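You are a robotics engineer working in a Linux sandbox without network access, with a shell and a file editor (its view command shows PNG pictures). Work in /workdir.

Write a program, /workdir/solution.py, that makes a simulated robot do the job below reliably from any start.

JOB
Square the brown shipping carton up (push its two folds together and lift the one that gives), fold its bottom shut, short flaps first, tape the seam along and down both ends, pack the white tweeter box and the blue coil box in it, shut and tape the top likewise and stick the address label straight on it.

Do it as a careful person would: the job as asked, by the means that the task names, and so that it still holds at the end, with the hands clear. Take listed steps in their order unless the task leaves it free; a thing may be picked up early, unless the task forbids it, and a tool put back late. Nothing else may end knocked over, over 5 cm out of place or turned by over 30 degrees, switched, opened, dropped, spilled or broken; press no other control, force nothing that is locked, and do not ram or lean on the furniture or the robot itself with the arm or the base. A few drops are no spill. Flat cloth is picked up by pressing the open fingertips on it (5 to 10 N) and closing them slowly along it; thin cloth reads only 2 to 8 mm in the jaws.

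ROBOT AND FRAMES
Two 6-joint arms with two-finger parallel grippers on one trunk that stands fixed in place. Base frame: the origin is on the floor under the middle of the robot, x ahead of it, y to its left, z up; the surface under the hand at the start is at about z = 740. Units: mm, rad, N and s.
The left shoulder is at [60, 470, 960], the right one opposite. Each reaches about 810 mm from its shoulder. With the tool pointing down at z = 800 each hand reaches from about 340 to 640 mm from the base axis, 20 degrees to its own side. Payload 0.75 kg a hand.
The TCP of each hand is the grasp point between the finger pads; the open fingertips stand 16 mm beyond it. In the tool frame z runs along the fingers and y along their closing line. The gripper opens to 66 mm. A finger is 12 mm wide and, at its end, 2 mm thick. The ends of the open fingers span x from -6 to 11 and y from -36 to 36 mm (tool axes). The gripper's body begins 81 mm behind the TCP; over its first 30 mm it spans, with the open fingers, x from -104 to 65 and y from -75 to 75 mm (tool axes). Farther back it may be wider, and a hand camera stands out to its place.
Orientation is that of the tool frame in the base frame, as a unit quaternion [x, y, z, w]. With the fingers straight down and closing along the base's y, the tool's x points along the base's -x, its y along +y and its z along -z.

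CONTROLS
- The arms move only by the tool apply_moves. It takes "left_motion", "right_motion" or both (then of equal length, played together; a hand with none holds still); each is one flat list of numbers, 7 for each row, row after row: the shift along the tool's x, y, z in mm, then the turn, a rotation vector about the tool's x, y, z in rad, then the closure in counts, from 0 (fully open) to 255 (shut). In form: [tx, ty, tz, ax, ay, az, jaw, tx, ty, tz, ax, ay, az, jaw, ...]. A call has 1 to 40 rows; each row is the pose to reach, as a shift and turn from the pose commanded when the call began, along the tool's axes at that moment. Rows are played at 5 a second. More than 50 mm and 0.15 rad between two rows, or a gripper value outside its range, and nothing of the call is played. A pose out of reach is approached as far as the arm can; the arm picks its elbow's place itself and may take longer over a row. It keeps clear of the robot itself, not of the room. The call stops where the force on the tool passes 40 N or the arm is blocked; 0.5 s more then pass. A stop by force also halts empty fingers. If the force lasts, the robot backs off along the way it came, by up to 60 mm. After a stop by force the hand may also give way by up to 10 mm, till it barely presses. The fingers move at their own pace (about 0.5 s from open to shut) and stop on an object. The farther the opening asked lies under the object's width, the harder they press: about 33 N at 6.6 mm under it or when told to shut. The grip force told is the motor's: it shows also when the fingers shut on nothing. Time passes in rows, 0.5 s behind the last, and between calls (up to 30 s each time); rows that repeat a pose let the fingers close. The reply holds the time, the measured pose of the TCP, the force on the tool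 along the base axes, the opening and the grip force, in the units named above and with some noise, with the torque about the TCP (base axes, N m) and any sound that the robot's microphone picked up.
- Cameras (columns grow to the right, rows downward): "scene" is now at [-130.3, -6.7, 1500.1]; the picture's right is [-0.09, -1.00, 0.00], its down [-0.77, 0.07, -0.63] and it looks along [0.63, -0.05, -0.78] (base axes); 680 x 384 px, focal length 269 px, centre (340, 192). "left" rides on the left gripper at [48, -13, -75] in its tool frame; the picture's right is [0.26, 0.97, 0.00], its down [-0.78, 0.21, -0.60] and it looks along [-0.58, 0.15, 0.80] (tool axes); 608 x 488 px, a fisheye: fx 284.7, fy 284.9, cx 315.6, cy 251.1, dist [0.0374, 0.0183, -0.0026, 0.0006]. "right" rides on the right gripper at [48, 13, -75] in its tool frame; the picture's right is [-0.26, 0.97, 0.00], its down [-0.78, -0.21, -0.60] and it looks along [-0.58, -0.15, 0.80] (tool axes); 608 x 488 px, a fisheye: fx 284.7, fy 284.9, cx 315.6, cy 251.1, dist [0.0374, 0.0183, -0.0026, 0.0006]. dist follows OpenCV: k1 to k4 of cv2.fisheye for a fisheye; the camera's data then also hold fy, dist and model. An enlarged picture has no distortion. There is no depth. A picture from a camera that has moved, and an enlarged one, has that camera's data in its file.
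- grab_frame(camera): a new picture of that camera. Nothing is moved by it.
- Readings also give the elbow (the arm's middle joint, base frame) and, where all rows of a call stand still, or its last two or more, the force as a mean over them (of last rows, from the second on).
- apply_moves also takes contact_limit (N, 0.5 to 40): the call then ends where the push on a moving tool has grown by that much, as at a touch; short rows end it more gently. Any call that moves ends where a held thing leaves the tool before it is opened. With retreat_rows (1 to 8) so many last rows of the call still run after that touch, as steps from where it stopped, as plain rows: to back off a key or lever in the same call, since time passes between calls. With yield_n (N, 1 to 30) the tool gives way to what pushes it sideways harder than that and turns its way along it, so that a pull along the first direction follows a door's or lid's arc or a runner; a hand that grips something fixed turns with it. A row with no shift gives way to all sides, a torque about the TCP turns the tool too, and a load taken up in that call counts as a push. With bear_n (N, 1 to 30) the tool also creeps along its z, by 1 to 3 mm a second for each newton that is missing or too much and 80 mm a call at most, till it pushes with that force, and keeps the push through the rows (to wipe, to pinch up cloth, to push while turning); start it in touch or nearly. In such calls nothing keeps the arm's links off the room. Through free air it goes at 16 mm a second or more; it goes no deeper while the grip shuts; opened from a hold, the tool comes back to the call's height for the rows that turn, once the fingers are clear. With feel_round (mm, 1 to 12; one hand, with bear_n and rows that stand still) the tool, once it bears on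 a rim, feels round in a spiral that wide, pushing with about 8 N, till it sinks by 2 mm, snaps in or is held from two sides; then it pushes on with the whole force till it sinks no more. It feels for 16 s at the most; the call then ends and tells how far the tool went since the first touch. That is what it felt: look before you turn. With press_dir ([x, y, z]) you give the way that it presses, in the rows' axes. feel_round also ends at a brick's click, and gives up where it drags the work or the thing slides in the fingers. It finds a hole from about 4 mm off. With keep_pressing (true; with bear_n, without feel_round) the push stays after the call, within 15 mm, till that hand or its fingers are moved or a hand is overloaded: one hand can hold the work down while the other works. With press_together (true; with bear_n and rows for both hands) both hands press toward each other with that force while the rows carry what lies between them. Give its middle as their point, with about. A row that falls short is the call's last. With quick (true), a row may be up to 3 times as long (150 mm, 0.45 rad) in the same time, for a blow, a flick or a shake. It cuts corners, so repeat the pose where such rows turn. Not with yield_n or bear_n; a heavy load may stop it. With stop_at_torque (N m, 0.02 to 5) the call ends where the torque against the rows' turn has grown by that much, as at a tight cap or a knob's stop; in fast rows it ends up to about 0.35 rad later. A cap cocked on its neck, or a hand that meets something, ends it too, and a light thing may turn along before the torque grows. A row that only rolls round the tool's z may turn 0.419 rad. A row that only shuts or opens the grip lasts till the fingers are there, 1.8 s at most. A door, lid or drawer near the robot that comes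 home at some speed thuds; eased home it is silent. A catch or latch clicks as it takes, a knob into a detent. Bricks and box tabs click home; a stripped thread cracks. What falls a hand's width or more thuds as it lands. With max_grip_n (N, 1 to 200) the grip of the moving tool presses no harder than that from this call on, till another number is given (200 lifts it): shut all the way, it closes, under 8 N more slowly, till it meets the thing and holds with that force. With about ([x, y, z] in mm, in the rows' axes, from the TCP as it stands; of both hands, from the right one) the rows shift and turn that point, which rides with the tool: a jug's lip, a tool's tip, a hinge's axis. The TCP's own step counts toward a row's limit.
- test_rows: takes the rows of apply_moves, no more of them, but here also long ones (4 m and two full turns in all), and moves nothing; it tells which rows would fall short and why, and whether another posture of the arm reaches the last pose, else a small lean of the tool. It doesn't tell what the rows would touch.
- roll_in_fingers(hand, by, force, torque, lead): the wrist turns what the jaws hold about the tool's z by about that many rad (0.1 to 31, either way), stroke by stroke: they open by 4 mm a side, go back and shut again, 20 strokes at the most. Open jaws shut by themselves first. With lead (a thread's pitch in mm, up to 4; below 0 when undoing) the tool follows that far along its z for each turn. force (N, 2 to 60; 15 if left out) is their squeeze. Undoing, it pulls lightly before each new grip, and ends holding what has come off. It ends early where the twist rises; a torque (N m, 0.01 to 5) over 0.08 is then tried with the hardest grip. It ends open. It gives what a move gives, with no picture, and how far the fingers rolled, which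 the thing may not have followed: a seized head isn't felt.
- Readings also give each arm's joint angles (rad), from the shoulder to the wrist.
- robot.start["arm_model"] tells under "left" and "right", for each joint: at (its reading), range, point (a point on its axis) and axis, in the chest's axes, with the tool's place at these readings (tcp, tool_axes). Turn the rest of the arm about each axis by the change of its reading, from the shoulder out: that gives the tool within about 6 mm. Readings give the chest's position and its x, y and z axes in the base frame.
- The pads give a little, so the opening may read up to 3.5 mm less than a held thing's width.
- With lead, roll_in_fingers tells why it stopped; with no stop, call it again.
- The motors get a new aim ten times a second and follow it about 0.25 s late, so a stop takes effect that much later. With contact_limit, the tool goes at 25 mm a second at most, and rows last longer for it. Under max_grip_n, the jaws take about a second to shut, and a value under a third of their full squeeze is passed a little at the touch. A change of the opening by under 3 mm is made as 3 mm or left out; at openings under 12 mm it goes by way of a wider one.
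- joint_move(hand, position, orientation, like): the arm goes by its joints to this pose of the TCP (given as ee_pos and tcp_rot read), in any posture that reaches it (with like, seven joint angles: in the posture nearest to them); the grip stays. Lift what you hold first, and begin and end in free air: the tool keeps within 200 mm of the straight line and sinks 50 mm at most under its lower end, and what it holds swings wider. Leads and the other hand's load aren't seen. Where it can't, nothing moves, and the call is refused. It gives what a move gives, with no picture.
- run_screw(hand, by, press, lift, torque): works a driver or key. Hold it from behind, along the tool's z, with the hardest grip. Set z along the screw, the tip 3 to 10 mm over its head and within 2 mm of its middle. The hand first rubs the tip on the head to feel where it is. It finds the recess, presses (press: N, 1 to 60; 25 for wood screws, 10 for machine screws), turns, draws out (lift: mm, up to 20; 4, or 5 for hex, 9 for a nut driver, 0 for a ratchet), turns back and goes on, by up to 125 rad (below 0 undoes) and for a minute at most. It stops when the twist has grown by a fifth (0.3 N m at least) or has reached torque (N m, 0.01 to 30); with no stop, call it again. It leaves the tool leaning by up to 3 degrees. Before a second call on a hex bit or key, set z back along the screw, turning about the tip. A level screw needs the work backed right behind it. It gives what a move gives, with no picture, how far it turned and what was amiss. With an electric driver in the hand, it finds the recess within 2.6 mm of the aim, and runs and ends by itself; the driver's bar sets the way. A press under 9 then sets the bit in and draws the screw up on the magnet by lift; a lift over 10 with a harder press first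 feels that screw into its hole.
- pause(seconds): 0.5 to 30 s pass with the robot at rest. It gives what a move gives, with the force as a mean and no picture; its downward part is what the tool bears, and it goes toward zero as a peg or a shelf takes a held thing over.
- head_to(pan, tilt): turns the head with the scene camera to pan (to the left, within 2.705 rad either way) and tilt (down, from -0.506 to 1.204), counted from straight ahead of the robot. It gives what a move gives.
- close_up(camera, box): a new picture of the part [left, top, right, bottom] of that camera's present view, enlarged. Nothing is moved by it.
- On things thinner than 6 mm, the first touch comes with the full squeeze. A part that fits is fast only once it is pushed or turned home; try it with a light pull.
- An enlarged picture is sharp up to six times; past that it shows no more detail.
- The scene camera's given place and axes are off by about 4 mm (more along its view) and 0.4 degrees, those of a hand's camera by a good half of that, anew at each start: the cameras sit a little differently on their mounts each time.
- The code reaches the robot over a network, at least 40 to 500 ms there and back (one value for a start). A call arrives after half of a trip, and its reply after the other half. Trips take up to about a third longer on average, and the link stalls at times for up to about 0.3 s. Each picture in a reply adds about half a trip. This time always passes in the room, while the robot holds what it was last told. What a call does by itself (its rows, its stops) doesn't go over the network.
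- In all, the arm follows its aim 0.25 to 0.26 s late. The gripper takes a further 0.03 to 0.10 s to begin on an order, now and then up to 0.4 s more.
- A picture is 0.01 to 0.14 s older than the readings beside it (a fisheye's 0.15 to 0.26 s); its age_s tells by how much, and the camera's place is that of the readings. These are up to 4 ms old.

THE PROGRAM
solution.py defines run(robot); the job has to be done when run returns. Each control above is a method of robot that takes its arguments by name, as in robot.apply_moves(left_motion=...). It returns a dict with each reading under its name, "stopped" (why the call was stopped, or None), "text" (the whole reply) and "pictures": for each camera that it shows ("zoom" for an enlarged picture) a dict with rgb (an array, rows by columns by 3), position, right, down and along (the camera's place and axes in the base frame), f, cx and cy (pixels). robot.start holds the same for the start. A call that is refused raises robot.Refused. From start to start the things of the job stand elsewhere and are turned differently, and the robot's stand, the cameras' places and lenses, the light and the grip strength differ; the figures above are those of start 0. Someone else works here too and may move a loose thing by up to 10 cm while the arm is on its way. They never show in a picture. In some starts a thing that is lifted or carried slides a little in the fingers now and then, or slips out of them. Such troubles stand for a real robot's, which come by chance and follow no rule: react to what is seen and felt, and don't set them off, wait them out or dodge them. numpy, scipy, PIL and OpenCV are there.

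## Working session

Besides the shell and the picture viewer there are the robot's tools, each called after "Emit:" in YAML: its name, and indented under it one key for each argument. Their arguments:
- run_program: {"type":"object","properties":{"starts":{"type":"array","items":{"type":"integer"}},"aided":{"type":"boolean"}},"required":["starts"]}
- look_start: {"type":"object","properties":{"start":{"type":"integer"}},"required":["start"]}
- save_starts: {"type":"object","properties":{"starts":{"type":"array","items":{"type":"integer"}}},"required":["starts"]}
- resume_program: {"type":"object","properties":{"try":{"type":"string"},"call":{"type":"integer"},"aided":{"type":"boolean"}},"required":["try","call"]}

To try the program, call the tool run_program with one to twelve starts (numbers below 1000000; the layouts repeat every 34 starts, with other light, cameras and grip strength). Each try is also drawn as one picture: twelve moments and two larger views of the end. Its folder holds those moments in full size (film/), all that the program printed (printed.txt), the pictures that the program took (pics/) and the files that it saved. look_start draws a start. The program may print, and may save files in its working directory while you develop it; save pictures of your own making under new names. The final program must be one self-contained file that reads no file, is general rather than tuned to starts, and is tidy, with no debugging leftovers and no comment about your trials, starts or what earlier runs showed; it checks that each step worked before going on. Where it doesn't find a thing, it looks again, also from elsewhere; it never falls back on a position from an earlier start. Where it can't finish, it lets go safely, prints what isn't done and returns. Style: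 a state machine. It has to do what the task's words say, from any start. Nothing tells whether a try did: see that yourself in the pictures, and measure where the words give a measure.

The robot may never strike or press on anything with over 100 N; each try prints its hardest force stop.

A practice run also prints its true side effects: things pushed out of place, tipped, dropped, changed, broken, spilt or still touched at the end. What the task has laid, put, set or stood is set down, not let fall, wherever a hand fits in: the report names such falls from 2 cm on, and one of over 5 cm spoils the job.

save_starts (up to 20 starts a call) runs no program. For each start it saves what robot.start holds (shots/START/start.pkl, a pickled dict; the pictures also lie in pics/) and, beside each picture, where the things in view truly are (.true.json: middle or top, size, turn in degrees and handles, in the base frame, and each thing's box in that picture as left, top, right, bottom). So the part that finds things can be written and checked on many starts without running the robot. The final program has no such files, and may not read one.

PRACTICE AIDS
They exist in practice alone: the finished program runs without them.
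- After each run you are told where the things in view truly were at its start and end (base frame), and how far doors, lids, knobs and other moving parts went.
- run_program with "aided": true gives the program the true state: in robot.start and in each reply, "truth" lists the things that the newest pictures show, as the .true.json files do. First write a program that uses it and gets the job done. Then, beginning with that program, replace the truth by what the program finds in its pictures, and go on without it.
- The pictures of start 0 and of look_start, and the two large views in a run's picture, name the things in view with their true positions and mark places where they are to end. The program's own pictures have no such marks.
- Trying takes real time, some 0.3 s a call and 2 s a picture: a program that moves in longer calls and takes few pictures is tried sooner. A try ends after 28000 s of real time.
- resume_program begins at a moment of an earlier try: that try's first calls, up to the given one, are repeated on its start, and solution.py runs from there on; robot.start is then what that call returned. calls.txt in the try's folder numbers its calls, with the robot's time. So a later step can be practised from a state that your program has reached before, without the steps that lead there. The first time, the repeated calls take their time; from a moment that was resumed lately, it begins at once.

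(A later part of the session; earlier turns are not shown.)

```bash
cd /workdir; cat src/f_plans.py src/g_planner.py
```

```text
# ---------------------------------------------------------------- plans
# A plan gives each hand its poses, the first of them in free air. A carton's u points to the right.

def part(plan, first, last=None):
    return {hand: poses[first:last] for hand, poses in plan.items()}


def offset(plan, shifts):
    return {hand: [shifted(pose, shifts.get(hand, 0)) for pose in poses] for hand, poses in plan.items()}


def rim_plan(start, goal, tilt, roll):
    """The left hand takes the tray by its left rim and slides it to the goal."""
    side = 90 * round((90 - start[2]) / 90)

    def grip(values, up, gap):
        out = heading(values[2] + side) * (TRAY[side % 180 // 90] / 2 - 4)
        return put(at(values, TABLE + up) + out, tool(values[2] + side + 180, tilt, roll), gap)

    return {LEFT: [grip(start, 90, 17), grip(start, 25, 17), grip(start, 7, 17), grip(goal, 7, 0), grip(goal, 90, 17)]}


def drag_plan(start, goal, tilt, roll):
    """Shut fingertips press on the flat carton and slide it: the right ones, and to turn it the left ones too."""
    path = [Frame(start + (goal - start) * share) for share in np.linspace(0, 1, 7)]
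    points = {RIGHT: vec(0, 0)}
    if abs(goal[2] - start[2]) > 5:
        near = min((vec(*point) for point in itertools.product((-160, -80, 0, 80, 160), (-95, 0, 95)) if any(point)),
                   key=lambda point: max(norm(frame(*point) - SHOULDER[LEFT]) + 5 * max(250 - frame(*point)[0], 0) for frame in path))
        points = {LEFT: near, RIGHT: near - unit(near) * 180}
    stations = [(path[0], 90), (path[0], 22), *((frame, 12) for frame in path), (path[-1], 90)]
    return {hand: [put(frame(*point, up), tool(-60, tilt, roll) if hand == LEFT else tool(70, 25, roll), 0)
                   for frame, up in stations] for hand, point in points.items()}


def opened(flat, shear):
    """The values of the lying tube that the flat carton opens into."""
    return vec(*Frame(flat)(-75)[:2], flat[2], shear)


def fold_pad(frame, along, up):
    """The open right hand, with the edge of its outer pad at this point of the lying carton's midline."""
    return put(frame(along, 0, up), turn(frame.v, 14) @ tool(frame.yaw + 90), OPEN, vec(0, -33, 16))


def on_arc(frame, shear, push, up=0.0):
    """The pad at the rising fold, pushing toward the other one."""
    return fold_pad(frame, LENGTH / 2 + 2 + WIDTH * cos(shear) - push, 3 + WIDTH * sin(shear) + up)


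def square_plan(flat, swing, tilt):
    """The left fingertips come down behind the left fold, and the right pad beside the right one, to raise it."""
    frame = Frame(opened(flat, 0))
    axes = flush(frame.yaw + swing, tilt, frame.u)
    return {LEFT: [put(frame(-LENGTH / 2 - back, 0, up), axes, 0) for back, up in ((25, 90), (9, 9), (7, 0), (7, 0))],
            RIGHT: [fold_pad(frame, 270, 90), fold_pad(frame, 270, 9), on_arc(frame, 60, 5), on_arc(frame, 132, 3)]}


def raise_plan(lying, goal, on_flaps, tilt):
    """The right hand takes the lying tube by its upper long flap, turns that end up, and stands it at the goal."""
    start, end = Frame(lying), Frame(goal)

    def pinch(across, up, gap):
        return put(start(WIDTH * cos(lying[3]) / 2, across, WIDTH + 3 + up), tool(start.yaw + 90, tilt, -90), gap)

    def hang(up, lean):
        return put(end(0, WIDTH / 2, wall_middle(on_flaps) - TABLE + 88 + up), tool(end.yaw + 90, lean, -90), 0)

    held = pinch(-92, 22, 0)
    lifted = shifted(held, Z * (hang(75, 0).place[2] - held.place[2]) * 0.75)
    return {RIGHT: [pinch(-135, 70, OPEN), pinch(-143, 0, OPEN), pinch(-88, 0, OPEN), held,
                    between(lifted, hang(75, -8), 0.3), hang(75, -8), hang(40, -5), hang(0, -5), hang(90, 0)]}


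def short_flap_plan(carton, on_flaps, tilt):
    """Each hand's inner finger folds a short flap in; then the fingers close over flap and wall to crease it."""
    frame, hinge = Frame(carton), wall_middle(on_flaps) - TABLE + SHORT_HINGE
    stations = [(-25, 120, OPEN), (-16, 56, OPEN)]
    stations += [(54 * sin(a) - 2 * cos(a), 54 * cos(a) + 2 * sin(a), OPEN) for a in (*range(0, 121, 15), 130)]
    stations += [(26, -36, 30), (16, -36, 20), (42, -30, OPEN), (50, 10, OPEN), (45, 110, OPEN)]
    plan = {}
    for hand, side, lean in ((LEFT, -1, tilt), (RIGHT, 1, 12)):
        axes = turn(frame.u, 12) @ tool(frame.yaw + 90 + 90 * side, lean, 90 * side)
        inner = -np.sign(axes[:, 1] @ frame.u) * side
        plan[hand] = [put(frame(side * (LENGTH / 2 - inward), 15, hinge + up), axes, gap, TIP + Y * inner * gap / 2)
                      for inward, up, gap in stations]
    return plan


def hold_pose(carton, on_flaps, up, along=-78.0, across=0.0, gap=48):
    """The left hand over the long flaps."""
    frame = Frame(carton)
    return put(frame(along, across, wall_middle(on_flaps) - TABLE + LONG_HINGE + up), tool(frame.yaw, 40, 180), gap)


def long_flap_plan(carton, on_flaps):
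    """The left hand folds the near long flap and the right hand the far one, opposite each other."""
    frame, hinge = Frame(carton), wall_middle(on_flaps) - TABLE + LONG_HINGE
    stations = [(106, 115), (106, 58), (84, 58), (62, 56), (42, 50), (28, 34), (22, 15), (24, 0)]
    return {LEFT: [hold_pose(carton, on_flaps, up, -48, -across, 0) for across, up in stations],
            RIGHT: [put(frame(-62, across, hinge + up), tool(frame.yaw + 180, 30, 180), 0) for across, up in stations]}


def carry_plan(start, goal, up, lean, swing, roll):
    """Both hands' shut tips squeeze the standing carton and slide it from start to goal. The tools lean off their
    walls, and swing by so much at most toward an easy azimuth."""
    side = 90 * round((-72 - (start[2] + goal[2]) / 2) / 90)
    stations = [(start, 195, 24), (start, up, 14)]
    stations += [(start + (goal - start) * gone, up, 0) for gone in np.linspace(0, 1, 7)]
    stations += [(goal, up, 16), (goal, 195, 24)]
    plan = {LEFT: [], RIGHT: []}
    for values, height, gap in stations:
        for hand, inward, easy in ((LEFT, values[2] + side, -75), (RIGHT, values[2] + side + 180, 120)):
            point = at(values, TABLE + height) - heading(inward) * ((WIDTH if side % 180 else LENGTH) / 2 + CARD + gap)
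            swung = np.clip(wrap(easy - inward), -swing, swing)
            axes = flush(inward + swung, np.degrees(np.arcsin(sin(lean) / cos(swung))), heading(inward))
            plan[hand].append(put(point, axes @ turn(Z, roll), 0))
    return plan


def tip_plan(carton, lying, lean, first, roll):
    """Both hands squeeze the short walls near the robot, and lay the carton over on its far wall. The tools turn
    along about its length, from the angle `first`."""
    start, end = Frame(carton), Frame(lying)
    top = wall_middle(True) - TABLE

    def pair(angle, gap, up):
        share = angle / 90
        foot = start(0, WIDTH / 2 + 1) * (1 - share) + end(0, -top) * share
        frame = Frame([*foot[:2], start.yaw + (end.yaw - start.yaw) * share])
        across, height = -137 * cos(angle) + (top + 6) * sin(angle), 137 * sin(angle) + (top + 6) * cos(angle)
        return {hand: put(frame(side * (LENGTH / 2 + CARD + gap), across, height + up),
                          turn(frame.u, first - min(angle, 60)) @ tool(frame.yaw + 90 + 90 * side, lean, roll), 0)
                for hand, side in ((LEFT, -1), (RIGHT, 1))}

    poses = [pair(0, 24, 70), pair(0, 14, 0), pair(0, 0, 0), *(pair(a, 0, 9) for a in (5, 15, 30, 45, 60, 75)),
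             pair(90, 0, -3), pair(90, 16, -3), pair(90, 24, 60)]
    return {hand: [both[hand] for both in poses] for hand in HANDS}


def gun_plan(values):
    """The right hand takes the gun by its handle, and raises it about its roller till it hangs in line."""
    frame = Frame(values)
    arc = [Pose(frame(245 - 245 * cos(rise) + 26 * sin(rise), 0, 245 * sin(rise) + 26 * cos(rise)), tool(frame.yaw, tilt), 0)
           for rise, tilt in ((0, 0), (15, 0), (30, 5), (40, 20), (48, 43), (62, 28))]
    return {RIGHT: [shifted(arc[0], Z * 90, OPEN), shifted(arc[0], 0, OPEN), *arc[1:], shifted(arc[-1], Z * 40),
                    Pose(vec(430, -560, 1130), tool(frame.yaw, 10), 0)]}


def roller_plan(carton, on_flaps, held, stations):
    """The right hand with the gun; each station: the roller's place along the seam and over the top, the gun's lean."""
    frame, poses = Frame(carton), []
    for along, up, lean in stations:
        x = -Z * cos(lean) - frame.u * sin(lean)
        axes = np.stack([x, np.cross(frame.v, x), frame.v], 1) @ held.axes.T
        poses.append(put(frame(along, 0, wall_middle(on_flaps) - TABLE + LONG_HINGE + 1.5 + up), axes, 0, held.place))
    return {RIGHT: poses}


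def pack_plan(name, values, carton, floor, tilt, side):
    """The right hand takes a box across its width, and sets it down in the middle of the carton."""
    frame, grip = Frame(carton), BOXES[name][2] - 20
    take, leave = tool(values[2] + side, tilt), tool(frame.yaw + 90, tilt)
    over = wall_middle(False) + LONG_HINGE + FLAP + grip + 32
    return {RIGHT: [*(put(at(values, TRAY_FLOOR + grip + up), take, OPEN) for up in (75, 0)),
                    *(put(at(values, z), take, 0) for z in (TRAY_FLOOR + grip + 40, over)),
                    *(put(at(frame(0, 20), z), leave, 0) for z in (over, floor + grip + 20, floor + grip - 3))]}


def peel_plan(values, swing, tilt, roll):
    """The left hand pinches the label's free end and lifts it off the feeder."""
    frame = Frame(values)
    stations = [(-20, 90, 30), (-24, 12, 30), (0, 0, 30), (0, 0, 0), (-5, 20, 0), (-10, 60, 0), (-30, 140, 0)]
    return {LEFT: [put(frame(along - 43, 0, FEEDER_TOP - TABLE + up), tool(frame.yaw + swing, tilt, roll), gap)
                   for along, up, gap in stations]}


def label_spot(carton):
    return vec(*Frame(carton)(0, 30)[:2], carton[2])


def lay_plan(spot, held, roll):
    """The left hand lays the label down straight, from its far end on, lets go and draws back."""
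    frame, top = Frame(spot), wall_middle(False) - TABLE + LONG_HINGE + 2
    axes = tool(frame.yaw, 49, roll) @ matrix(np.cross(held.axes[:, 1], X))
    stations = [(-15, 115, 0), (-15, 75, 0), (-27, 50, 0), (-37, 30, 0), (-41, 15, 0), (-43, 7, 0),
                (-43, 9, 10), (-52, 10, 10), (-65, 12, 10), (-80, 25, 10), (-90, 70, 10)]
    pinched = TIP + X * (held.place - held.axes[:, 0] * 43)[0]
    return {LEFT: [put(frame(along, 0, top + up), axes, gap, pinched) for along, up, gap in stations]}


def view_pose(carton, on_flaps):
    """The right hand's camera looks along the carton's top, and at its right end."""
    frame = Frame(carton)
    return put(frame(215, 0, wall_middle(on_flaps) - TABLE + LONG_HINGE + 75), tool(frame.yaw + 180, 5), OPEN)


def dab_pose(spot, along, up):
    """The half open right fingertips over the label."""
    frame = Frame(spot)
    return put(frame(along, 0, wall_middle(False) - TABLE + LONG_HINGE + 2 + up), tool(frame.yaw + 180, 25, 180), 46)


# ---------------------------------------------------------------- choosing spots and postures

IN_LINE = Pose(vec(4, -37, 242), np.stack([Z, Y, -X], 1))     # the roller and the gun's axes, in the tool's axes
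PINCHED = Pose(TIP + Z * 43, np.stack([Z, X, Y], 1))           # the label's middle and axes, in the tool's axes
ROLLER_WAY = [(80, 60, 35), (-20, 45, 25), (-20, 30, 22), (-20, -3, 22), (112, -3, 22), (120, 25, 45), (145, 0, 80),
              (138, -13, 80), (110, -13, 80), (110, -38, 80), (150, -38, 70), (235, -10, 35)]


def grid(*ranges):
    return [vec(*values) for values in itertools.product(*ranges)]


def nearest(spots, values):
    return sorted(spots, key=lambda spot: apart(spot, values))


FLAT_SPOTS = grid(range(330, 480, 20), range(-400, -230, 30), [0])
TURNING_SPOTS = grid((335, 360, 385), (-190, -220, -250), [0])


def body(carton):
    """The standing carton as one solid."""
    return placed(carton, TABLE, [((0, 0, 90), block(LENGTH + 2 * CARD, WIDTH + 2 * CARD, 180), None)])


class Planner:
    """Chooses where the work is done and how the hands are held. Ratings count degrees, or steps of 2 mm."""

    def __init__(self, scene):
        self.scene = scene

    def spare(self, plan, *but):
        """The least room along a plan: for the joints, and between the hands and all but the named things."""
        points = np.vstack([hull(pose) for poses in plan.values() for pose in filled(poses)])
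        return min(ease(plan), clearance(points, self.scene.obstacles(*but)) / 2)

    def free(self, solids, *but):
        """The room between these solids and the robot, or all but the named things."""
        others, points = self.scene.obstacles(*but), skeleton(solids)
        return min(clearance(points, [*others, ROBOT_BODY]), clearance(skeleton(others), solids)) / 2

    def suit(self, planner, options, *but):
        """The plan in which each hand has the option that suits it; with its rating."""
        plans = [planner(*option) for option in options]
        rated = {hand: best((plan[hand] for plan in plans), lambda poses: self.spare({hand: poses}, *but)) for hand in plans[0]}
        return min(rating for rating, _ in rated.values()), {hand: poses for hand, (_, poses) in rated.items()}

    def sliding(self, start, goal):
        options = itertools.product((15, 22), (90, -90))
        return self.suit(functools.partial(rim_plan, start, goal), options, PARTS_TRAY, *BOXES)

    def dragging(self, start, goal):
        return self.suit(functools.partial(drag_plan, start, goal), itertools.product((33, 42), (90, -90)), CARTON)

    def squaring(self, flat):
        return self.suit(functools.partial(square_plan, flat), itertools.product((0, 20, 35), (35, 41)), CARTON)

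    def raising(self, lying, goal, on_flaps):
        return self.suit(functools.partial(raise_plan, lying, goal, on_flaps), [(50,), (42,)], CARTON)

    def short_flaps(self, carton, on_flaps):
        return self.suit(functools.partial(short_flap_plan, carton, on_flaps), [(28,), (35,)], CARTON)

    def long_flaps(self, carton, on_flaps):
        return self.suit(functools.partial(long_flap_plan, carton, on_flaps), [()], CARTON)

    def carrying(self, start, goal, on_flaps):
        options = itertools.product((33, 44), (0, 30), (0, 180))
        return self.suit(functools.partial(carry_plan, start, goal, 120 if on_flaps else 85), options, CARTON)

    def tipping(self, carton, lying):
        options = itertools.product((33, 38), (45, 30, 15, 5), (90, -90))
        return self.suit(functools.partial(tip_plan, carton, lying), options, CARTON)

    def arming(self, values):
        return self.suit(functools.partial(gun_plan, values), [()], TAPE_GUN)

    def packing(self, name, values, carton, floor):
        options = itertools.product((20, 15), (90, -90))
        return self.suit(functools.partial(pack_plan, name, values, carton, floor), options, CARTON, PARTS_TRAY, *BOXES)

    def peeling(self, values, roll):
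        options = itertools.product((0, -10, 10, -20, -30, -40), (55, 47), [roll])
        return self.suit(functools.partial(peel_plan, values), options, FEEDER)

    def stands(self, carton):
        """The room for the standing carton; it may overhang the table a little."""
        return min(self.free(body(carton), CARTON), (carton[0] - self.scene.front - 35) / 2)

    def tray_room(self, start, goal):
        def ratings():
            extent = skeleton(tray(goal))
            yield min(self.scene.left + 45 - extent[:, 1].max(), extent[:, 0].min() - self.scene.front + 45) / 2
            for share in (1, 0.66, 0.33):
                yield self.free(tray(start + (goal - start) * share), PARTS_TRAY, *BOXES) * 2
            yield self.sliding(start, goal)[0]

        return least(ratings())

    def tray_away(self, start):
        """The spot farthest to the left that the tray can be slid to."""
        far = 15 - skeleton(tray(start))[:, 1].min()
        spots = [start + vec(x, y, 0) for y in np.arange(far, 20, -12) for x in (0, -20)]
        rating, spot = best(spots, lambda goal: self.tray_room(start, goal), 6)
        return spot if rating > 0 else start

    def flat_room(self, flat):
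        """The room to square the flat carton at this spot, and to take it up from there."""
        def ratings():
            yield (flat[0] - self.scene.front - 70) / 2
            yield self.free(flat_carton(flat), CARTON)
            yield self.free(lying_carton(opened(flat, 134)), CARTON)
            yield max(ease(part(raise_plan(opened(flat, 90), flat, True, tilt), 0, 4)) for tilt in (50, 42))
            yield self.squaring(flat)[0]

        return least(ratings())

    def flat_spot(self, flat):
        spots = grid(range(330, 480, 20), range(-420, -280, 20), (-110, -100, -90, -80, -70))
        return choose(nearest(spots, flat), self.flat_room, 'square the carton')

    def work_room(self, carton, on_flaps):
        """The room to fold and tape the carton at this spot."""
        def ratings():
            yield self.stands(carton)
            yield self.long_flaps(carton, on_flaps)[0]
            yield self.short_flaps(carton, on_flaps)[0]
            for pivot in (turn(Y, -2), turn(Y, 8)):
                yield ease(roller_plan(carton, on_flaps, Pose(pivot @ IN_LINE.place, pivot @ IN_LINE.axes), ROLLER_WAY))

        return least(ratings())

    def work_spot(self, on_flaps):
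        spots = nearest(grid(range(312, 400, 12), range(-220, -130, 10), (-92, -99)), vec(345, -185, -92))
        return choose(spots, lambda spot: self.work_room(spot, on_flaps), 'fold and tape the carton')

    def stroke(self, start, goal, spots, model, planner):
        """Where the carton's next move ends: at the goal, else turned as far as can be, at a spot to go on from."""
        def ratings(begin, end):
            yield (end[0] - self.scene.front - 35) / 2
            for share in (1, 0.75, 0.5, 0.25):
                yield self.free(model(begin + (end - begin) * share), CARTON) * 2 + leeway
            yield planner(begin, end)[0]

        def rating(end):
            rated = least(ratings(start, end))
            if rated < 0 or end is goal:
                return rated + 2 * (rated > 0)
            onward = goal if abs(goal[2] - end[2]) < 1 else end + Z * np.clip(goal[2] - end[2], -30, 30)
            return min(rated, least(ratings(end - Z * way * 3, onward)))

        turning, leeway = abs(goal[2] - start[2]), max(0, 6 - self.free(model(start), CARTON) * 2)
        way = np.sign(goal[2] - start[2])
        ends = [at(spot, start[2] + way * angle) for angle in (*np.arange(min(turning, 100), 0, -10), 0) for spot in nearest(spots, goal)]
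        return choose([goal] * int(turning < 95) + [end for end in ends if apart(end, start) > 20], rating, 'move the carton', 3)

    def lying_spot(self, carton):
        """Where the carton is laid over, to be taken up by its other end."""
        def ratings(lying):
            yield (lying[0] - self.scene.front - 105) / 2
            yield self.free(lying_carton(lying, True), CARTON)
            yield ease(part(raise_plan(lying, carton, False, 50), 0, 4))
            yield self.tipping(carton, lying)[0]

        spots = grid(range(340, 460, 20), range(-240, -150, 20), (-90, -100), [90])
        return choose(nearest(spots, carton + vec(60, 0, 0)), lambda spot: least(ratings(spot)), 'lay the carton over', 4)

    def pack_spot(self):
        return vec(max(345, self.scene.front + 60), -290, -90)

    def tray_near(self, start, carton):
        """The nearest spot for the tray at which the right hand can take the boxes that are left."""
        def ratings(goal):
            for name in set(BOXES) & set(self.scene.things):
                rating, plan = self.packing(name, self.scene.things[name].values + goal - start, carton, TABLE)
                yield min(rating, clearance(np.vstack([hull(pose) for pose in filled(plan[RIGHT][:4])]), body(carton)) / 2)
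            if goal is not start:
                yield self.tray_room(start, goal)

        spots = nearest([start + vec(x, y, 0) for y in range(-240, 100, 15) for x in (0, -20)], start)
        return choose([start, *spots], lambda goal: least(ratings(goal)) + 3 * (goal is start), 'take the boxes', 5)
```

```bash
cd /workdir; cat src/d_rig.py src/e_scene.py
```

```text
# ---------------------------------------------------------------- the robot

SCENE = 'scene'
SHOULDER_LIFT = np.eye(6)[1]


class Stopped(Trouble):
    """The robot ended a move early."""


def corrected(picture, errors):
    """The picture with its camera's true place. Errors: six joint offsets, then the mount's shift and turn."""
    read = true = Pose(np.zeros(3), np.eye(3))
    if picture['camera'] in HANDS:
        read, true = (forward(picture['camera'], picture['joints'] + offsets) for offsets in (0, errors[:6]))
    place, axes = picture['given']
    right, down, along = (true.axes @ matrix(errors[9:]) @ read.axes.T @ axes).T
    return {**picture, 'position': true.place + true.axes @ (read.axes.T @ (place - read.place) + errors[6:9]),
            'right': right, 'down': down, 'along': along}


class Arm:
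    """One arm: the pose wanted (aim), the pose sent for it, and where the hand has got to."""

    def __init__(self, hand, reply):
        self.hand, self.errors = hand, np.zeros(12)
        self.play = vec((0.12, 1.1, 0.38, 0.1, 0.2, 0.18), (0, -0.5, -0.1, 0, -0.1, 0))     # friction and sag
        self.read(reply)
        self.restart(OPEN)

    def read(self, reply):
        self.joints = np.delete(reply[self.hand + '_joint angles'], 2)
        self.gap = reply[self.hand + '_finger_gap']
        self.reading = vec(*reply[self.hand + '_ee_pos']), vec(*reply[self.hand + '_tcp_rot'])

    def restart(self, gap):
        """After a stop the robot counts its rows from where the hand is."""
        self.aim, self.sent = self.pose._replace(gap=gap), forward(self.hand, self.joints)
        self.slack, self.trim = np.zeros(6), np.zeros((2, 6))

    def recalibrate(self, errors):
        self.aim = forward(self.hand, inverse(self.hand, self.aim) + (errors - self.errors)[:6])._replace(gap=self.aim.gap)
        self.errors = errors

    @property
    def pose(self):
        return forward(self.hand, self.joints + self.errors[:6])

    @property
    def tip(self):
        return self.pose.place + self.pose.axes @ TIP

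    @property
    def lag(self):
        return self.pose.place - self.aim.place

    def command(self, pose):
        """Takes a new aim, and gives the pose to send for it: one that leads by the joints' friction and sag."""
        q = inverse(self.hand, pose)
        travel = np.degrees(q - inverse(self.hand, self.aim))
        self.aim, self.slack = pose, np.clip(self.slack + np.clip(travel / 0.12, -1.2, 1.2), -1, 1)
        far = (norm(wrist(self.hand, pose)[:2]) - 450) / 100
        friction, sag = self.play + self.trim + np.outer((0.2, -0.3), SHOULDER_LIFT) * far
        lead = np.radians(self.slack * friction + sag)
        return forward(self.hand, q + lead - self.errors[:6])._replace(gap=pose.gap)

    def shortfall(self):
        """The friction and the sag that would explain what the hand, at rest in free air, misses its aim by."""
        miss = np.clip(np.degrees(inverse(self.hand, self.aim) - self.joints - self.errors[:6]), -1, 1)
        return vec(self.slack, np.ones(6)) * miss * (np.abs(self.slack) > 0.9), miss


class Rig:
    """The robot's controls, in the base frame and calibrated."""

    def __init__(self, robot):
        self.robot = robot
        self.arms = {hand: Arm(hand, robot.start) for hand in HANDS}
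        self.head_errors, self.view = np.zeros(12), None

    def call(self, control, **arguments):
        try:
            reply = getattr(self.robot, control)(**arguments)
        except self.robot.Refused as refusal:
            raise Trouble(f'{control} was refused: {refusal}') from None
        if 'left_joint angles' in reply:
            for arm in self.arms.values():
                arm.read(reply)
        return reply

    def take_over(self, hand):
        """A small move by the joints makes the robot count its rows from where the hand is."""
        place, rotation = self.arms[hand].reading
        self.call('joint_move', hand=hand, position=(place + Z * 30).tolist(), orientation=rotation.tolist())
        self.arms[hand].restart(self.arms[hand].aim.gap)

    def wait(self, seconds):
        for part in np.diff(np.linspace(0, seconds, int(np.ceil(seconds / 30)) + 1)):
            self.call('pause', seconds=float(part))

    def move(self, plan, step=12.0, angle=0.1, rest=2, **options):
        """Takes each hand of the plan through its poses, in time with the other, and rests there for some rows."""
        aims = {hand: [self.arms[hand].aim] for hand in plan}
        for goals in zip(*plan.values()):
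            n = max(steps(aims[hand][-1], goal, step, angle) for hand, goal in zip(plan, goals))
            for path, goal in zip(aims.values(), goals):
                start = path[-1]
                goal = goal._replace(gap=start.gap) if goal.gap is None else goal
                path += [between(start, goal, k / n) for k in range(1, n + 1)]
        for hand, path in aims.items():
            limit = min(room(hand, path[0]), 0) - 3
            check(all(room(hand, pose) > limit for pose in path[1:]), f'the {hand} hand cannot follow its path')
        rows = {hand: [self.arms[hand].sent] for hand in plan}
        for poses in list(zip(*aims.values()))[1:]:
            goals = [self.arms[hand].command(pose) for hand, pose in zip(plan, poses)]
            n = max(steps(path[-1], goal, 48, 0.145) for path, goal in zip(rows.values(), goals))
            for path, goal in zip(rows.values(), goals):
                path += [between(path[-1], goal, k / n) for k in range(1, n + 1)]
        rows = {hand: path[1:] + path[-1:] * rest for hand, path in rows.items()}
        for first in range(0, len(rows[hand]), 40):
            self.send({hand: path[first:first + 40] for hand, path in rows.items()}, options)

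    def send(self, rows, options):
        motions = {}
        for hand, path in rows.items():
            place, axes, _ = self.arms[hand].sent
            motions[hand + '_motion'] = [float(x) for pose in path for x in (
                *(axes.T @ (pose.place - place)), *rotvec(axes.T @ pose.axes), round(255 * (1 - pose.gap / OPEN)))]
        reply = self.call('apply_moves', **motions, **options)
        stop = reply['stopped'] or ('out of reach' in reply['text'] and 'a row was out of reach')
        for hand, path in rows.items():
            self.arms[hand].sent = path[-1]
        if stop:
            for hand, arm in self.arms.items():
                arm.restart(rows[hand][-1].gap if hand in rows else arm.aim.gap)
            raise Stopped(stop)

    def shift(self, hand, by, gap=None, **options):
        self.move({hand: [shifted(self.arms[hand].aim, by, gap)]}, **options)

    def grip(self, hand, gap, force=200):
        """Opens or shuts the fingers, and gives the opening that they have come to."""
        self.shift(hand, 0, gap, rest=7, max_grip_n=force)
        return self.arms[hand].gap

    def settle(self, *hands):
        for _ in range(3):
            off = [self.arms[hand] for hand in hands if norm(self.arms[hand].lag) > 1.5]
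            if not off:
                break
            for arm in off:
                change, miss = arm.shortfall()
                arm.trim += 0.4 * change
                arm.slack = np.where(np.abs(miss) > 0.12, np.sign(miss), arm.slack)
            self.move({arm.hand: [arm.aim] for arm in off})

    def advance(self, ways, distance, lag=4.0, step=3.0, stall=0.6):
        """Moves hands along their ways till they stall and fall behind by `lag`; gives how far, or None. A hand
        stalls when it misses that share of a step."""
        def behind():
            return -sum(self.arms[hand].lag @ way for hand, way in ways.items())

        free = behind() + 3
        for gone in np.arange(step, distance + step, step):
            before = behind()
            self.move({hand: [shifted(self.arms[hand].aim, way * step)] for hand, way in ways.items()}, rest=1)
            if behind() - before < stall * step * len(ways):
                free = behind()
            if behind() - free > lag:
                return gone
        return None

    def turn_head(self, pan, tilt):
        self.call('head_to', pan=pan, tilt=tilt)
        self.view = self.look(SCENE)

    def look(self, camera, points=None):
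        """A calibrated picture; the scene camera zooms in on the points."""
        if points is None or camera != SCENE:
            picture = self.call('grab_frame', camera=camera)['pictures'][camera]
        else:
            pixels, size = project(self.view, points), vec(*self.view['rgb'].shape[1::-1])
            half = size / 2 * np.clip((np.ptp(pixels, axis=0) + 24) / size, 1 / 5, 1).max()
            middle = np.clip((pixels.min(0) + pixels.max(0)) / 2, half, size - half)
            box = [int(round(x)) for x in (*(middle - half), *(middle + half))]
            picture = self.call('close_up', camera=camera, box=box)['pictures']['zoom']
        axes = np.stack([picture['right'], picture['down'], picture['along']], 1)
        picture = {**picture, 'camera': camera, 'given': (vec(*picture['position']), axes), 'maps': {}}
        if camera == SCENE:
            return corrected(picture, self.head_errors)
        return corrected({**picture, 'joints': self.arms[camera].joints}, self.arms[camera].errors)


# ---------------------------------------------------------------- the scene

CARTON, PARTS_TRAY, TAPE_GUN, FEEDER = 'carton', 'tray', 'tape gun', 'label'
WORKPLACE = vec(440, -280, TABLE)
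TABLE_TOP = Solid(WORKPLACE - Z * 50, np.eye(3), block(1000, 1400, 100), None)
ROBOT_BODY = Solid(PLATFORM - vec(300, 0, 30), np.eye(3), block(600, 1200, 60), None)
PARK = {LEFT: Pose(vec(240, 230, 1040), tool(-50), OPEN), RIGHT: Pose(vec(300, -740, 1060), tool(0), OPEN)}
# Place, azimuth, tilt and roll of varied postures in which the hand cameras see the table.
POSTURES = {LEFT: [(250, 70, 940, -80, 40, 0), (360, 40, 950, -120, 40, 0), (290, 60, 920, -40, 40, 180),
                   (340, -30, 920, 10, 20, 180), (310, -30, 920, 0, 40, 0), (270, -120, 930, -90, 50, 180),
                   (420, -140, 920, -80, 50, 180)],
            RIGHT: [(270, -600, 920, 120, 30, 0), (270, -590, 900, 40, 50, 0), (350, -580, 930, 40, 40, 180),
                    (400, -180, 950, 70, 50, 180), (340, -20, 950, -10, 0, 0), (370, -70, 920, -10, 50, 180),
                    (290, -180, 920, -20, 50, 180)]}


class Thing:
    """A model, its values as last seen or expected, and how far those beyond x, y and yaw may be off."""

    def __init__(self, model, values, spread=()):
        self.model, self.values, self.spread = model, vec(*values), vec(12, 12, 6, *spread)

    @property
    def solids(self):
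        return self.model(self.values)

    @property
    def corners(self):
        return np.vstack([corners(solid) for solid in self.solids])

    @property
    def place(self):
        return at(self.values, TABLE)

    @property
    def yaw(self):
        return self.values[2]


def taped(picture, line, across):
    """Whether tape covers both sides of a line on the carton: it is of a warmer colour than the card beside it."""
    def warmth(aside):
        return sample(picture, 'warm', project(picture, np.array(line) + across * aside))

    return all((warmth(side * 10) - np.minimum(warmth(-50), warmth(50)) > 0.22).mean() > 0.8 for side in (-1, 1))


def gripper(pose):
    """The gripper as solids."""
    parts = [((-6, 0, -130), block(68, 152, 116)), ((-78, 0, -112), block(76, 44, 46)), ((0, 0, -56), block(56, 110, 32))]
    parts += [((0, side * ((pose.gap or 0) / 2 + 8), -14), block(24, 16, 56)) for side in (-1, 1)]
    return [Solid(pose.place + pose.axes @ vec(*offset), pose.axes, shape, None) for offset, shape in parts]


def raised(hand, pose, z, inward):
    """The pose lifted till its lowest point is at z, and drawn in: by so much, or as far as the arm's reach asks."""
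    lift = max(z - hull(pose)[:, 2].min(), 0)
    w = wrist(hand, pose) + Z * lift
    if lift:
        inward = max(inward, norm(w[:2]) - np.sqrt(582 ** 2 - w[2] ** 2))
    return shifted(pose, Z * lift - unit(at(w, 0)) * inward)


def route(hand, start, goal, obstacles):
    """Poses from start to goal: up as far as needed, across by the joints, and down."""
    best = (-np.inf, None)
    ends = [(pose.place, clearance(hull(pose), obstacles)) for pose in (start, goal)]
    for (out, back), z in itertools.product(((0, 0), (70, 0), (0, 70)), (0, 830, 870, 910, 950, 990, 1030, 1070)):
        a, b = raised(hand, start, z, out), raised(hand, goal._replace(gap=start.gap), z, back)
        qa, qb = inverse(hand, a), inverse(hand, b)
        n = int(np.abs((qb - qa) * vec(2.5, 2.5, 2, 1, 1, 1)).max() / 0.11) + 1
        path = [between(start, a, k / 4) for k in range(1, 4) if norm(a.place - start.place) > 1]
        path += [forward(hand, qa + (qb - qa) * k / n)._replace(gap=start.gap) for k in range(n + 1)]
        path += [between(b, goal, k / 4) for k in range(1, 5)]
        spare = min(min(clearance(hull(pose), obstacles) - min(28, *(c + 0.2 * norm(pose.place - p) for p, c in ends)),
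                        room(hand, pose) * 5) for pose in path)
        best = max(best, (spare, path), key=lambda rated: rated[0])
        if spare > -3:
            break
    check(best[0] > -14, f'there is no free way for the {hand} hand')
    return best[1]


class Scene:
    """The things on the table, the looks that find them, and the hands' ways between them."""

    def __init__(self, rig):
        self.rig, self.things = rig, {}
        self.front, self.left, self.back = 220.0, 180.0, 590.0
        self.free_hands = HANDS

    def solids(self, *but):
        return [solid for name, thing in self.things.items() if name not in but for solid in thing.solids]

    def obstacles(self, *but):
        """The things, and what stands behind the work."""
        return self.solids(*but) + [Solid(vec(self.back + 100, -340, 880), np.eye(3), block(200, 460, 280), None)]

    def travel(self, hand, goal, **options):
        """Takes a hand through free air to the goal; after a stop it goes on slowly."""
        arm, other = self.rig.arms[hand], self.rig.arms[HANDS[hand == LEFT]]
        for step in (40, 15, 15):
            arm.trim[:] = 0
            path = route(hand, arm.aim, goal, [TABLE_TOP, *self.obstacles(), *gripper(other.aim)])
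            with contextlib.suppress(Stopped):
                self.rig.move({hand: path}, step, 0.13, **options)
                if norm(arm.lag) < 15:
                    arm.play += arm.shortfall()[0] * [[0.08], [0.2]]
                    return
                self.rig.take_over(hand)
        raise Trouble(f'the {hand} hand is held up on its way')

    def park(self, *hands):
        for hand in hands:
            arm = self.rig.arms[hand]
            if norm(arm.aim.place - PARK[hand].place) > 1:
                self.travel(hand, PARK[hand]._replace(gap=arm.aim.gap))

    def in_front(self, thing):
        """What may hide the thing."""
        return ([ROBOT_BODY] + [solid for other in self.things.values() if other is not thing for solid in other.solids]
                + [solid for arm in self.rig.arms.values() for solid in gripper(arm.pose._replace(gap=arm.gap))])

    def match(self, thing, pictures, reach, turns):
        """The thing's best fit: at its last place, or where its colours show near there."""
        others, guesses = self.in_front(thing), [thing.values]
        if reach:
            guesses.append(search(pictures[0], thing.model, thing.values, reach, turns, others))
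        fits = [fit(lambda values: (thing.model(values), pictures), guess, thing.spread, others) for guess in guesses]
        return max(fits, key=lambda found: found.count * found.share)

    def glance(self, name, *cameras, reach=110):
        """Looks at a thing with the hands where they are; tells whether it was seen."""
        thing = self.things[name]
        found = self.match(thing, [self.rig.look(camera, thing.corners) for camera in cameras], reach, range(-30, 31, 6))
        seen = found.share > 0.6 and found.count >= 20
        if seen:
            thing.values = np.r_[found.values[:4], np.minimum(found.values[4:], 90)]      # no flap goes past level
        return seen

    def locate(self, name):
        """Finds a thing with empty hands: where it was, else with the hands out of the way, else anywhere."""
        if not self.glance(name, SCENE):
            self.park(*self.free_hands)
            self.seek(name, self.things[name], 88)
        return self.things[name]

    def measure(self, hand, held, solids_at):
        """Where a held thing is from the pose that the hand aims at, as the scene camera and the right one see it."""
        aim, errors = self.rig.arms[hand].aim, self.rig.arms[RIGHT].errors

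        def moved(values):
            return Pose(values[:3] + matrix(values[3:6]) @ held.place, matrix(values[3:6]) @ held.axes)

        def solids(values):
            return solids_at(aim.place + aim.axes @ moved(values).place, aim.axes @ moved(values).axes)

        def model(values):
            return solids(values), [far, corrected(near, errors + np.pad(values[6:], (0, 7)))]

        far, near = self.rig.look(SCENE, skeleton(solids(np.zeros(6)))), self.rig.look(RIGHT)
        found = fit(model, np.zeros(11), [8] * 3 + [0.12] * 3 + [0.006] * 5, self.in_front(None), (40, 25, 14, 8, 5, 4))
        check(found.share > 0.35 and found.count >= 20, f'the {hand} hand has lost what it held')
        return moved(found.values)

    def reach_for(self, name, planner):
        """Takes the hands to the start of the plan for a thing, and follows the thing if it is moved meanwhile."""
        thing = self.locate(name)
        for _ in range(4):
            plan, before = planner(thing.values), thing.values
            for hand, poses in plan.items():
                self.travel(hand, poses[0], rest=4)
            if not self.glance(name, SCENE, *plan):
                self.park(*self.free_hands)
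                self.locate(name)
            elif apart(thing.values, before) < 12:
                return offset(plan, dict.fromkeys(plan, at(thing.values - before, 0)))
        raise Trouble(f'the {name} does not stay in its place')

    def seek(self, name, thing, turns=180):
        """Looks for a thing all over the table: with the scene camera, then from above with the hand cameras."""
        self.things[name], last = thing, thing.values
        for camera in (SCENE, *self.free_hands):
            if camera != SCENE:
                self.travel(camera, Pose(vec(330, -100 * MIRROR[camera] - 130, 1060), tool(-10 * MIRROR[camera], 10), OPEN))
            picture = self.rig.look(camera)
            if camera != SCENE:
                self.park(camera)
            for middle, reach in ((last, 160), (WORKPLACE, 480)):
                thing.values = search(picture, thing.model, [*middle[:2], *last[2:]], reach, range(-turns, turns, 8),
                                      self.in_front(thing))
                if self.glance(name, SCENE, reach=25):
                    return
        thing.values = last
        raise Trouble(f'the {name} cannot be found')

    def survey(self):
        """Finds the job's things and the table's edges."""
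        self.seek('blue', Thing(functools.partial(box, 'blue'), (WORKPLACE[0] - 80, 0, 0)))
        self.seek('white', Thing(functools.partial(box, 'white'), self.things['blue'].values))
        self.seek(PARTS_TRAY, Thing(tray, (self.things['blue'].values + self.things['white'].values) / 2))
        self.seek(CARTON, Thing(flat_carton, (*WORKPLACE[:2], 0)))
        self.face_carton()
        self.seek(TAPE_GUN, Thing(lying_gun, self.things[CARTON].place * vec(1, 1, 0) - Y * 320))
        self.seek(FEEDER, Thing(feeder, self.things[PARTS_TRAY].place * vec(1, 1, 0) + X * 150), 80)
        self.find_edges()

    def face_carton(self):
        """The flat carton's outline is the same either way round; the slots between its flaps tell the way."""
        carton = self.things[CARTON]
        picture = self.rig.look(SCENE, carton.corners)
        grid = np.stack(np.meshgrid(np.arange(-60.0, 61), np.r_[-115:-65:4, 65:115:4], [12.0], indexing='ij'), -1)
        pixels = project(picture, carton.place + grid.reshape(-1, 3) @ turn(Z, carton.yaw).T)
        light = sample(picture, 'light', pixels).reshape(grid.shape[:2]).mean(1)
        if light[85:106].min() - light[70:].mean() < light[15:36].min() - light[:51].mean():
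            carton.values[2] += 180
        carton.values[2] = wrap(carton.yaw + 90) - 90

    def find_edges(self):
        """How far the table's top shows toward the robot and to the left, and how far the things reach back."""
        half, cell = 130, 5
        plain = from_above(self.rig.look(SCENE), 'white', WORKPLACE, half, cell) > 0.5
        x, y = (WORKPLACE[:2] + np.arange(-half, half + 1)[:, None] * cell).T
        self.front = x[(x < 400) & (plain[:, (-760 < y) & (y < 60)].mean(1) < 0.15)].max(initial=200) + cell
        self.left = y[(y > 40) & (plain[(self.front < x) & (x < 620)].mean(0) < 0.15)].min(initial=200) - cell
        self.back = max(self.back, self.things[CARTON].corners[:, 0].max())

    def calibrate(self):
        """Fits the things' places, the joints' offsets and the cameras' mounts to pictures from many postures."""
        things, pictures = list(self.things.values()), []
        for hand in HANDS:
            for posture in POSTURES[hand]:
                self.travel(hand, Pose(vec(*posture[:3]), tool(*posture[3:]), OPEN), rest=6)
                pictures.append(self.rig.look(hand))
            self.park(hand)
        pictures += [self.rig.look(SCENE, self.things[name].corners) for name in (CARTON, PARTS_TRAY, TAPE_GUN, FEEDER)]

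        postures = sum(picture['camera'] in HANDS for picture in pictures)
        parts = np.cumsum([36, 3 * len(things)])

        def model(values):
            errors, places, play = np.split(values, parts)
            errors = dict(zip((*HANDS, SCENE), errors.reshape(3, 12)))
            play = np.pad(play.reshape(-1, 5), ((0, len(pictures) - postures), (0, 7)))
            return ([solid for thing, own in zip(things, places.reshape(-1, 3)) for solid in thing.model(own)],
                    [corrected(picture, errors[picture['camera']] + own) for picture, own in zip(pictures, play)])

        arm = np.r_[np.radians([0.7, 0.7, 0.7, 2, 1.5, 2.5]), [2.5] * 3, [0.0045] * 3]
        head = np.r_[[1e-6] * 6, [4] * 3, [0.005] * 3]
        found = fit(model, np.r_[np.zeros(36), np.ravel([thing.values for thing in things]), np.zeros(5 * postures)],
                    np.r_[arm, arm, head, [12, 12, 3] * len(things), [0.002] * 5 * postures], (), (30, 20, 12, 8, 5, 4))
        check(found.share > 0.6, 'the pictures do not agree')
        for hand, errors in zip(HANDS, found.values[:24].reshape(2, 12)):
            self.rig.arms[hand].recalibrate(errors)
        self.rig.head_errors = found.values[24:36]
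        for thing, values in zip(things, found.values[36:parts[1]].reshape(-1, 3)):
            thing.values = values
```

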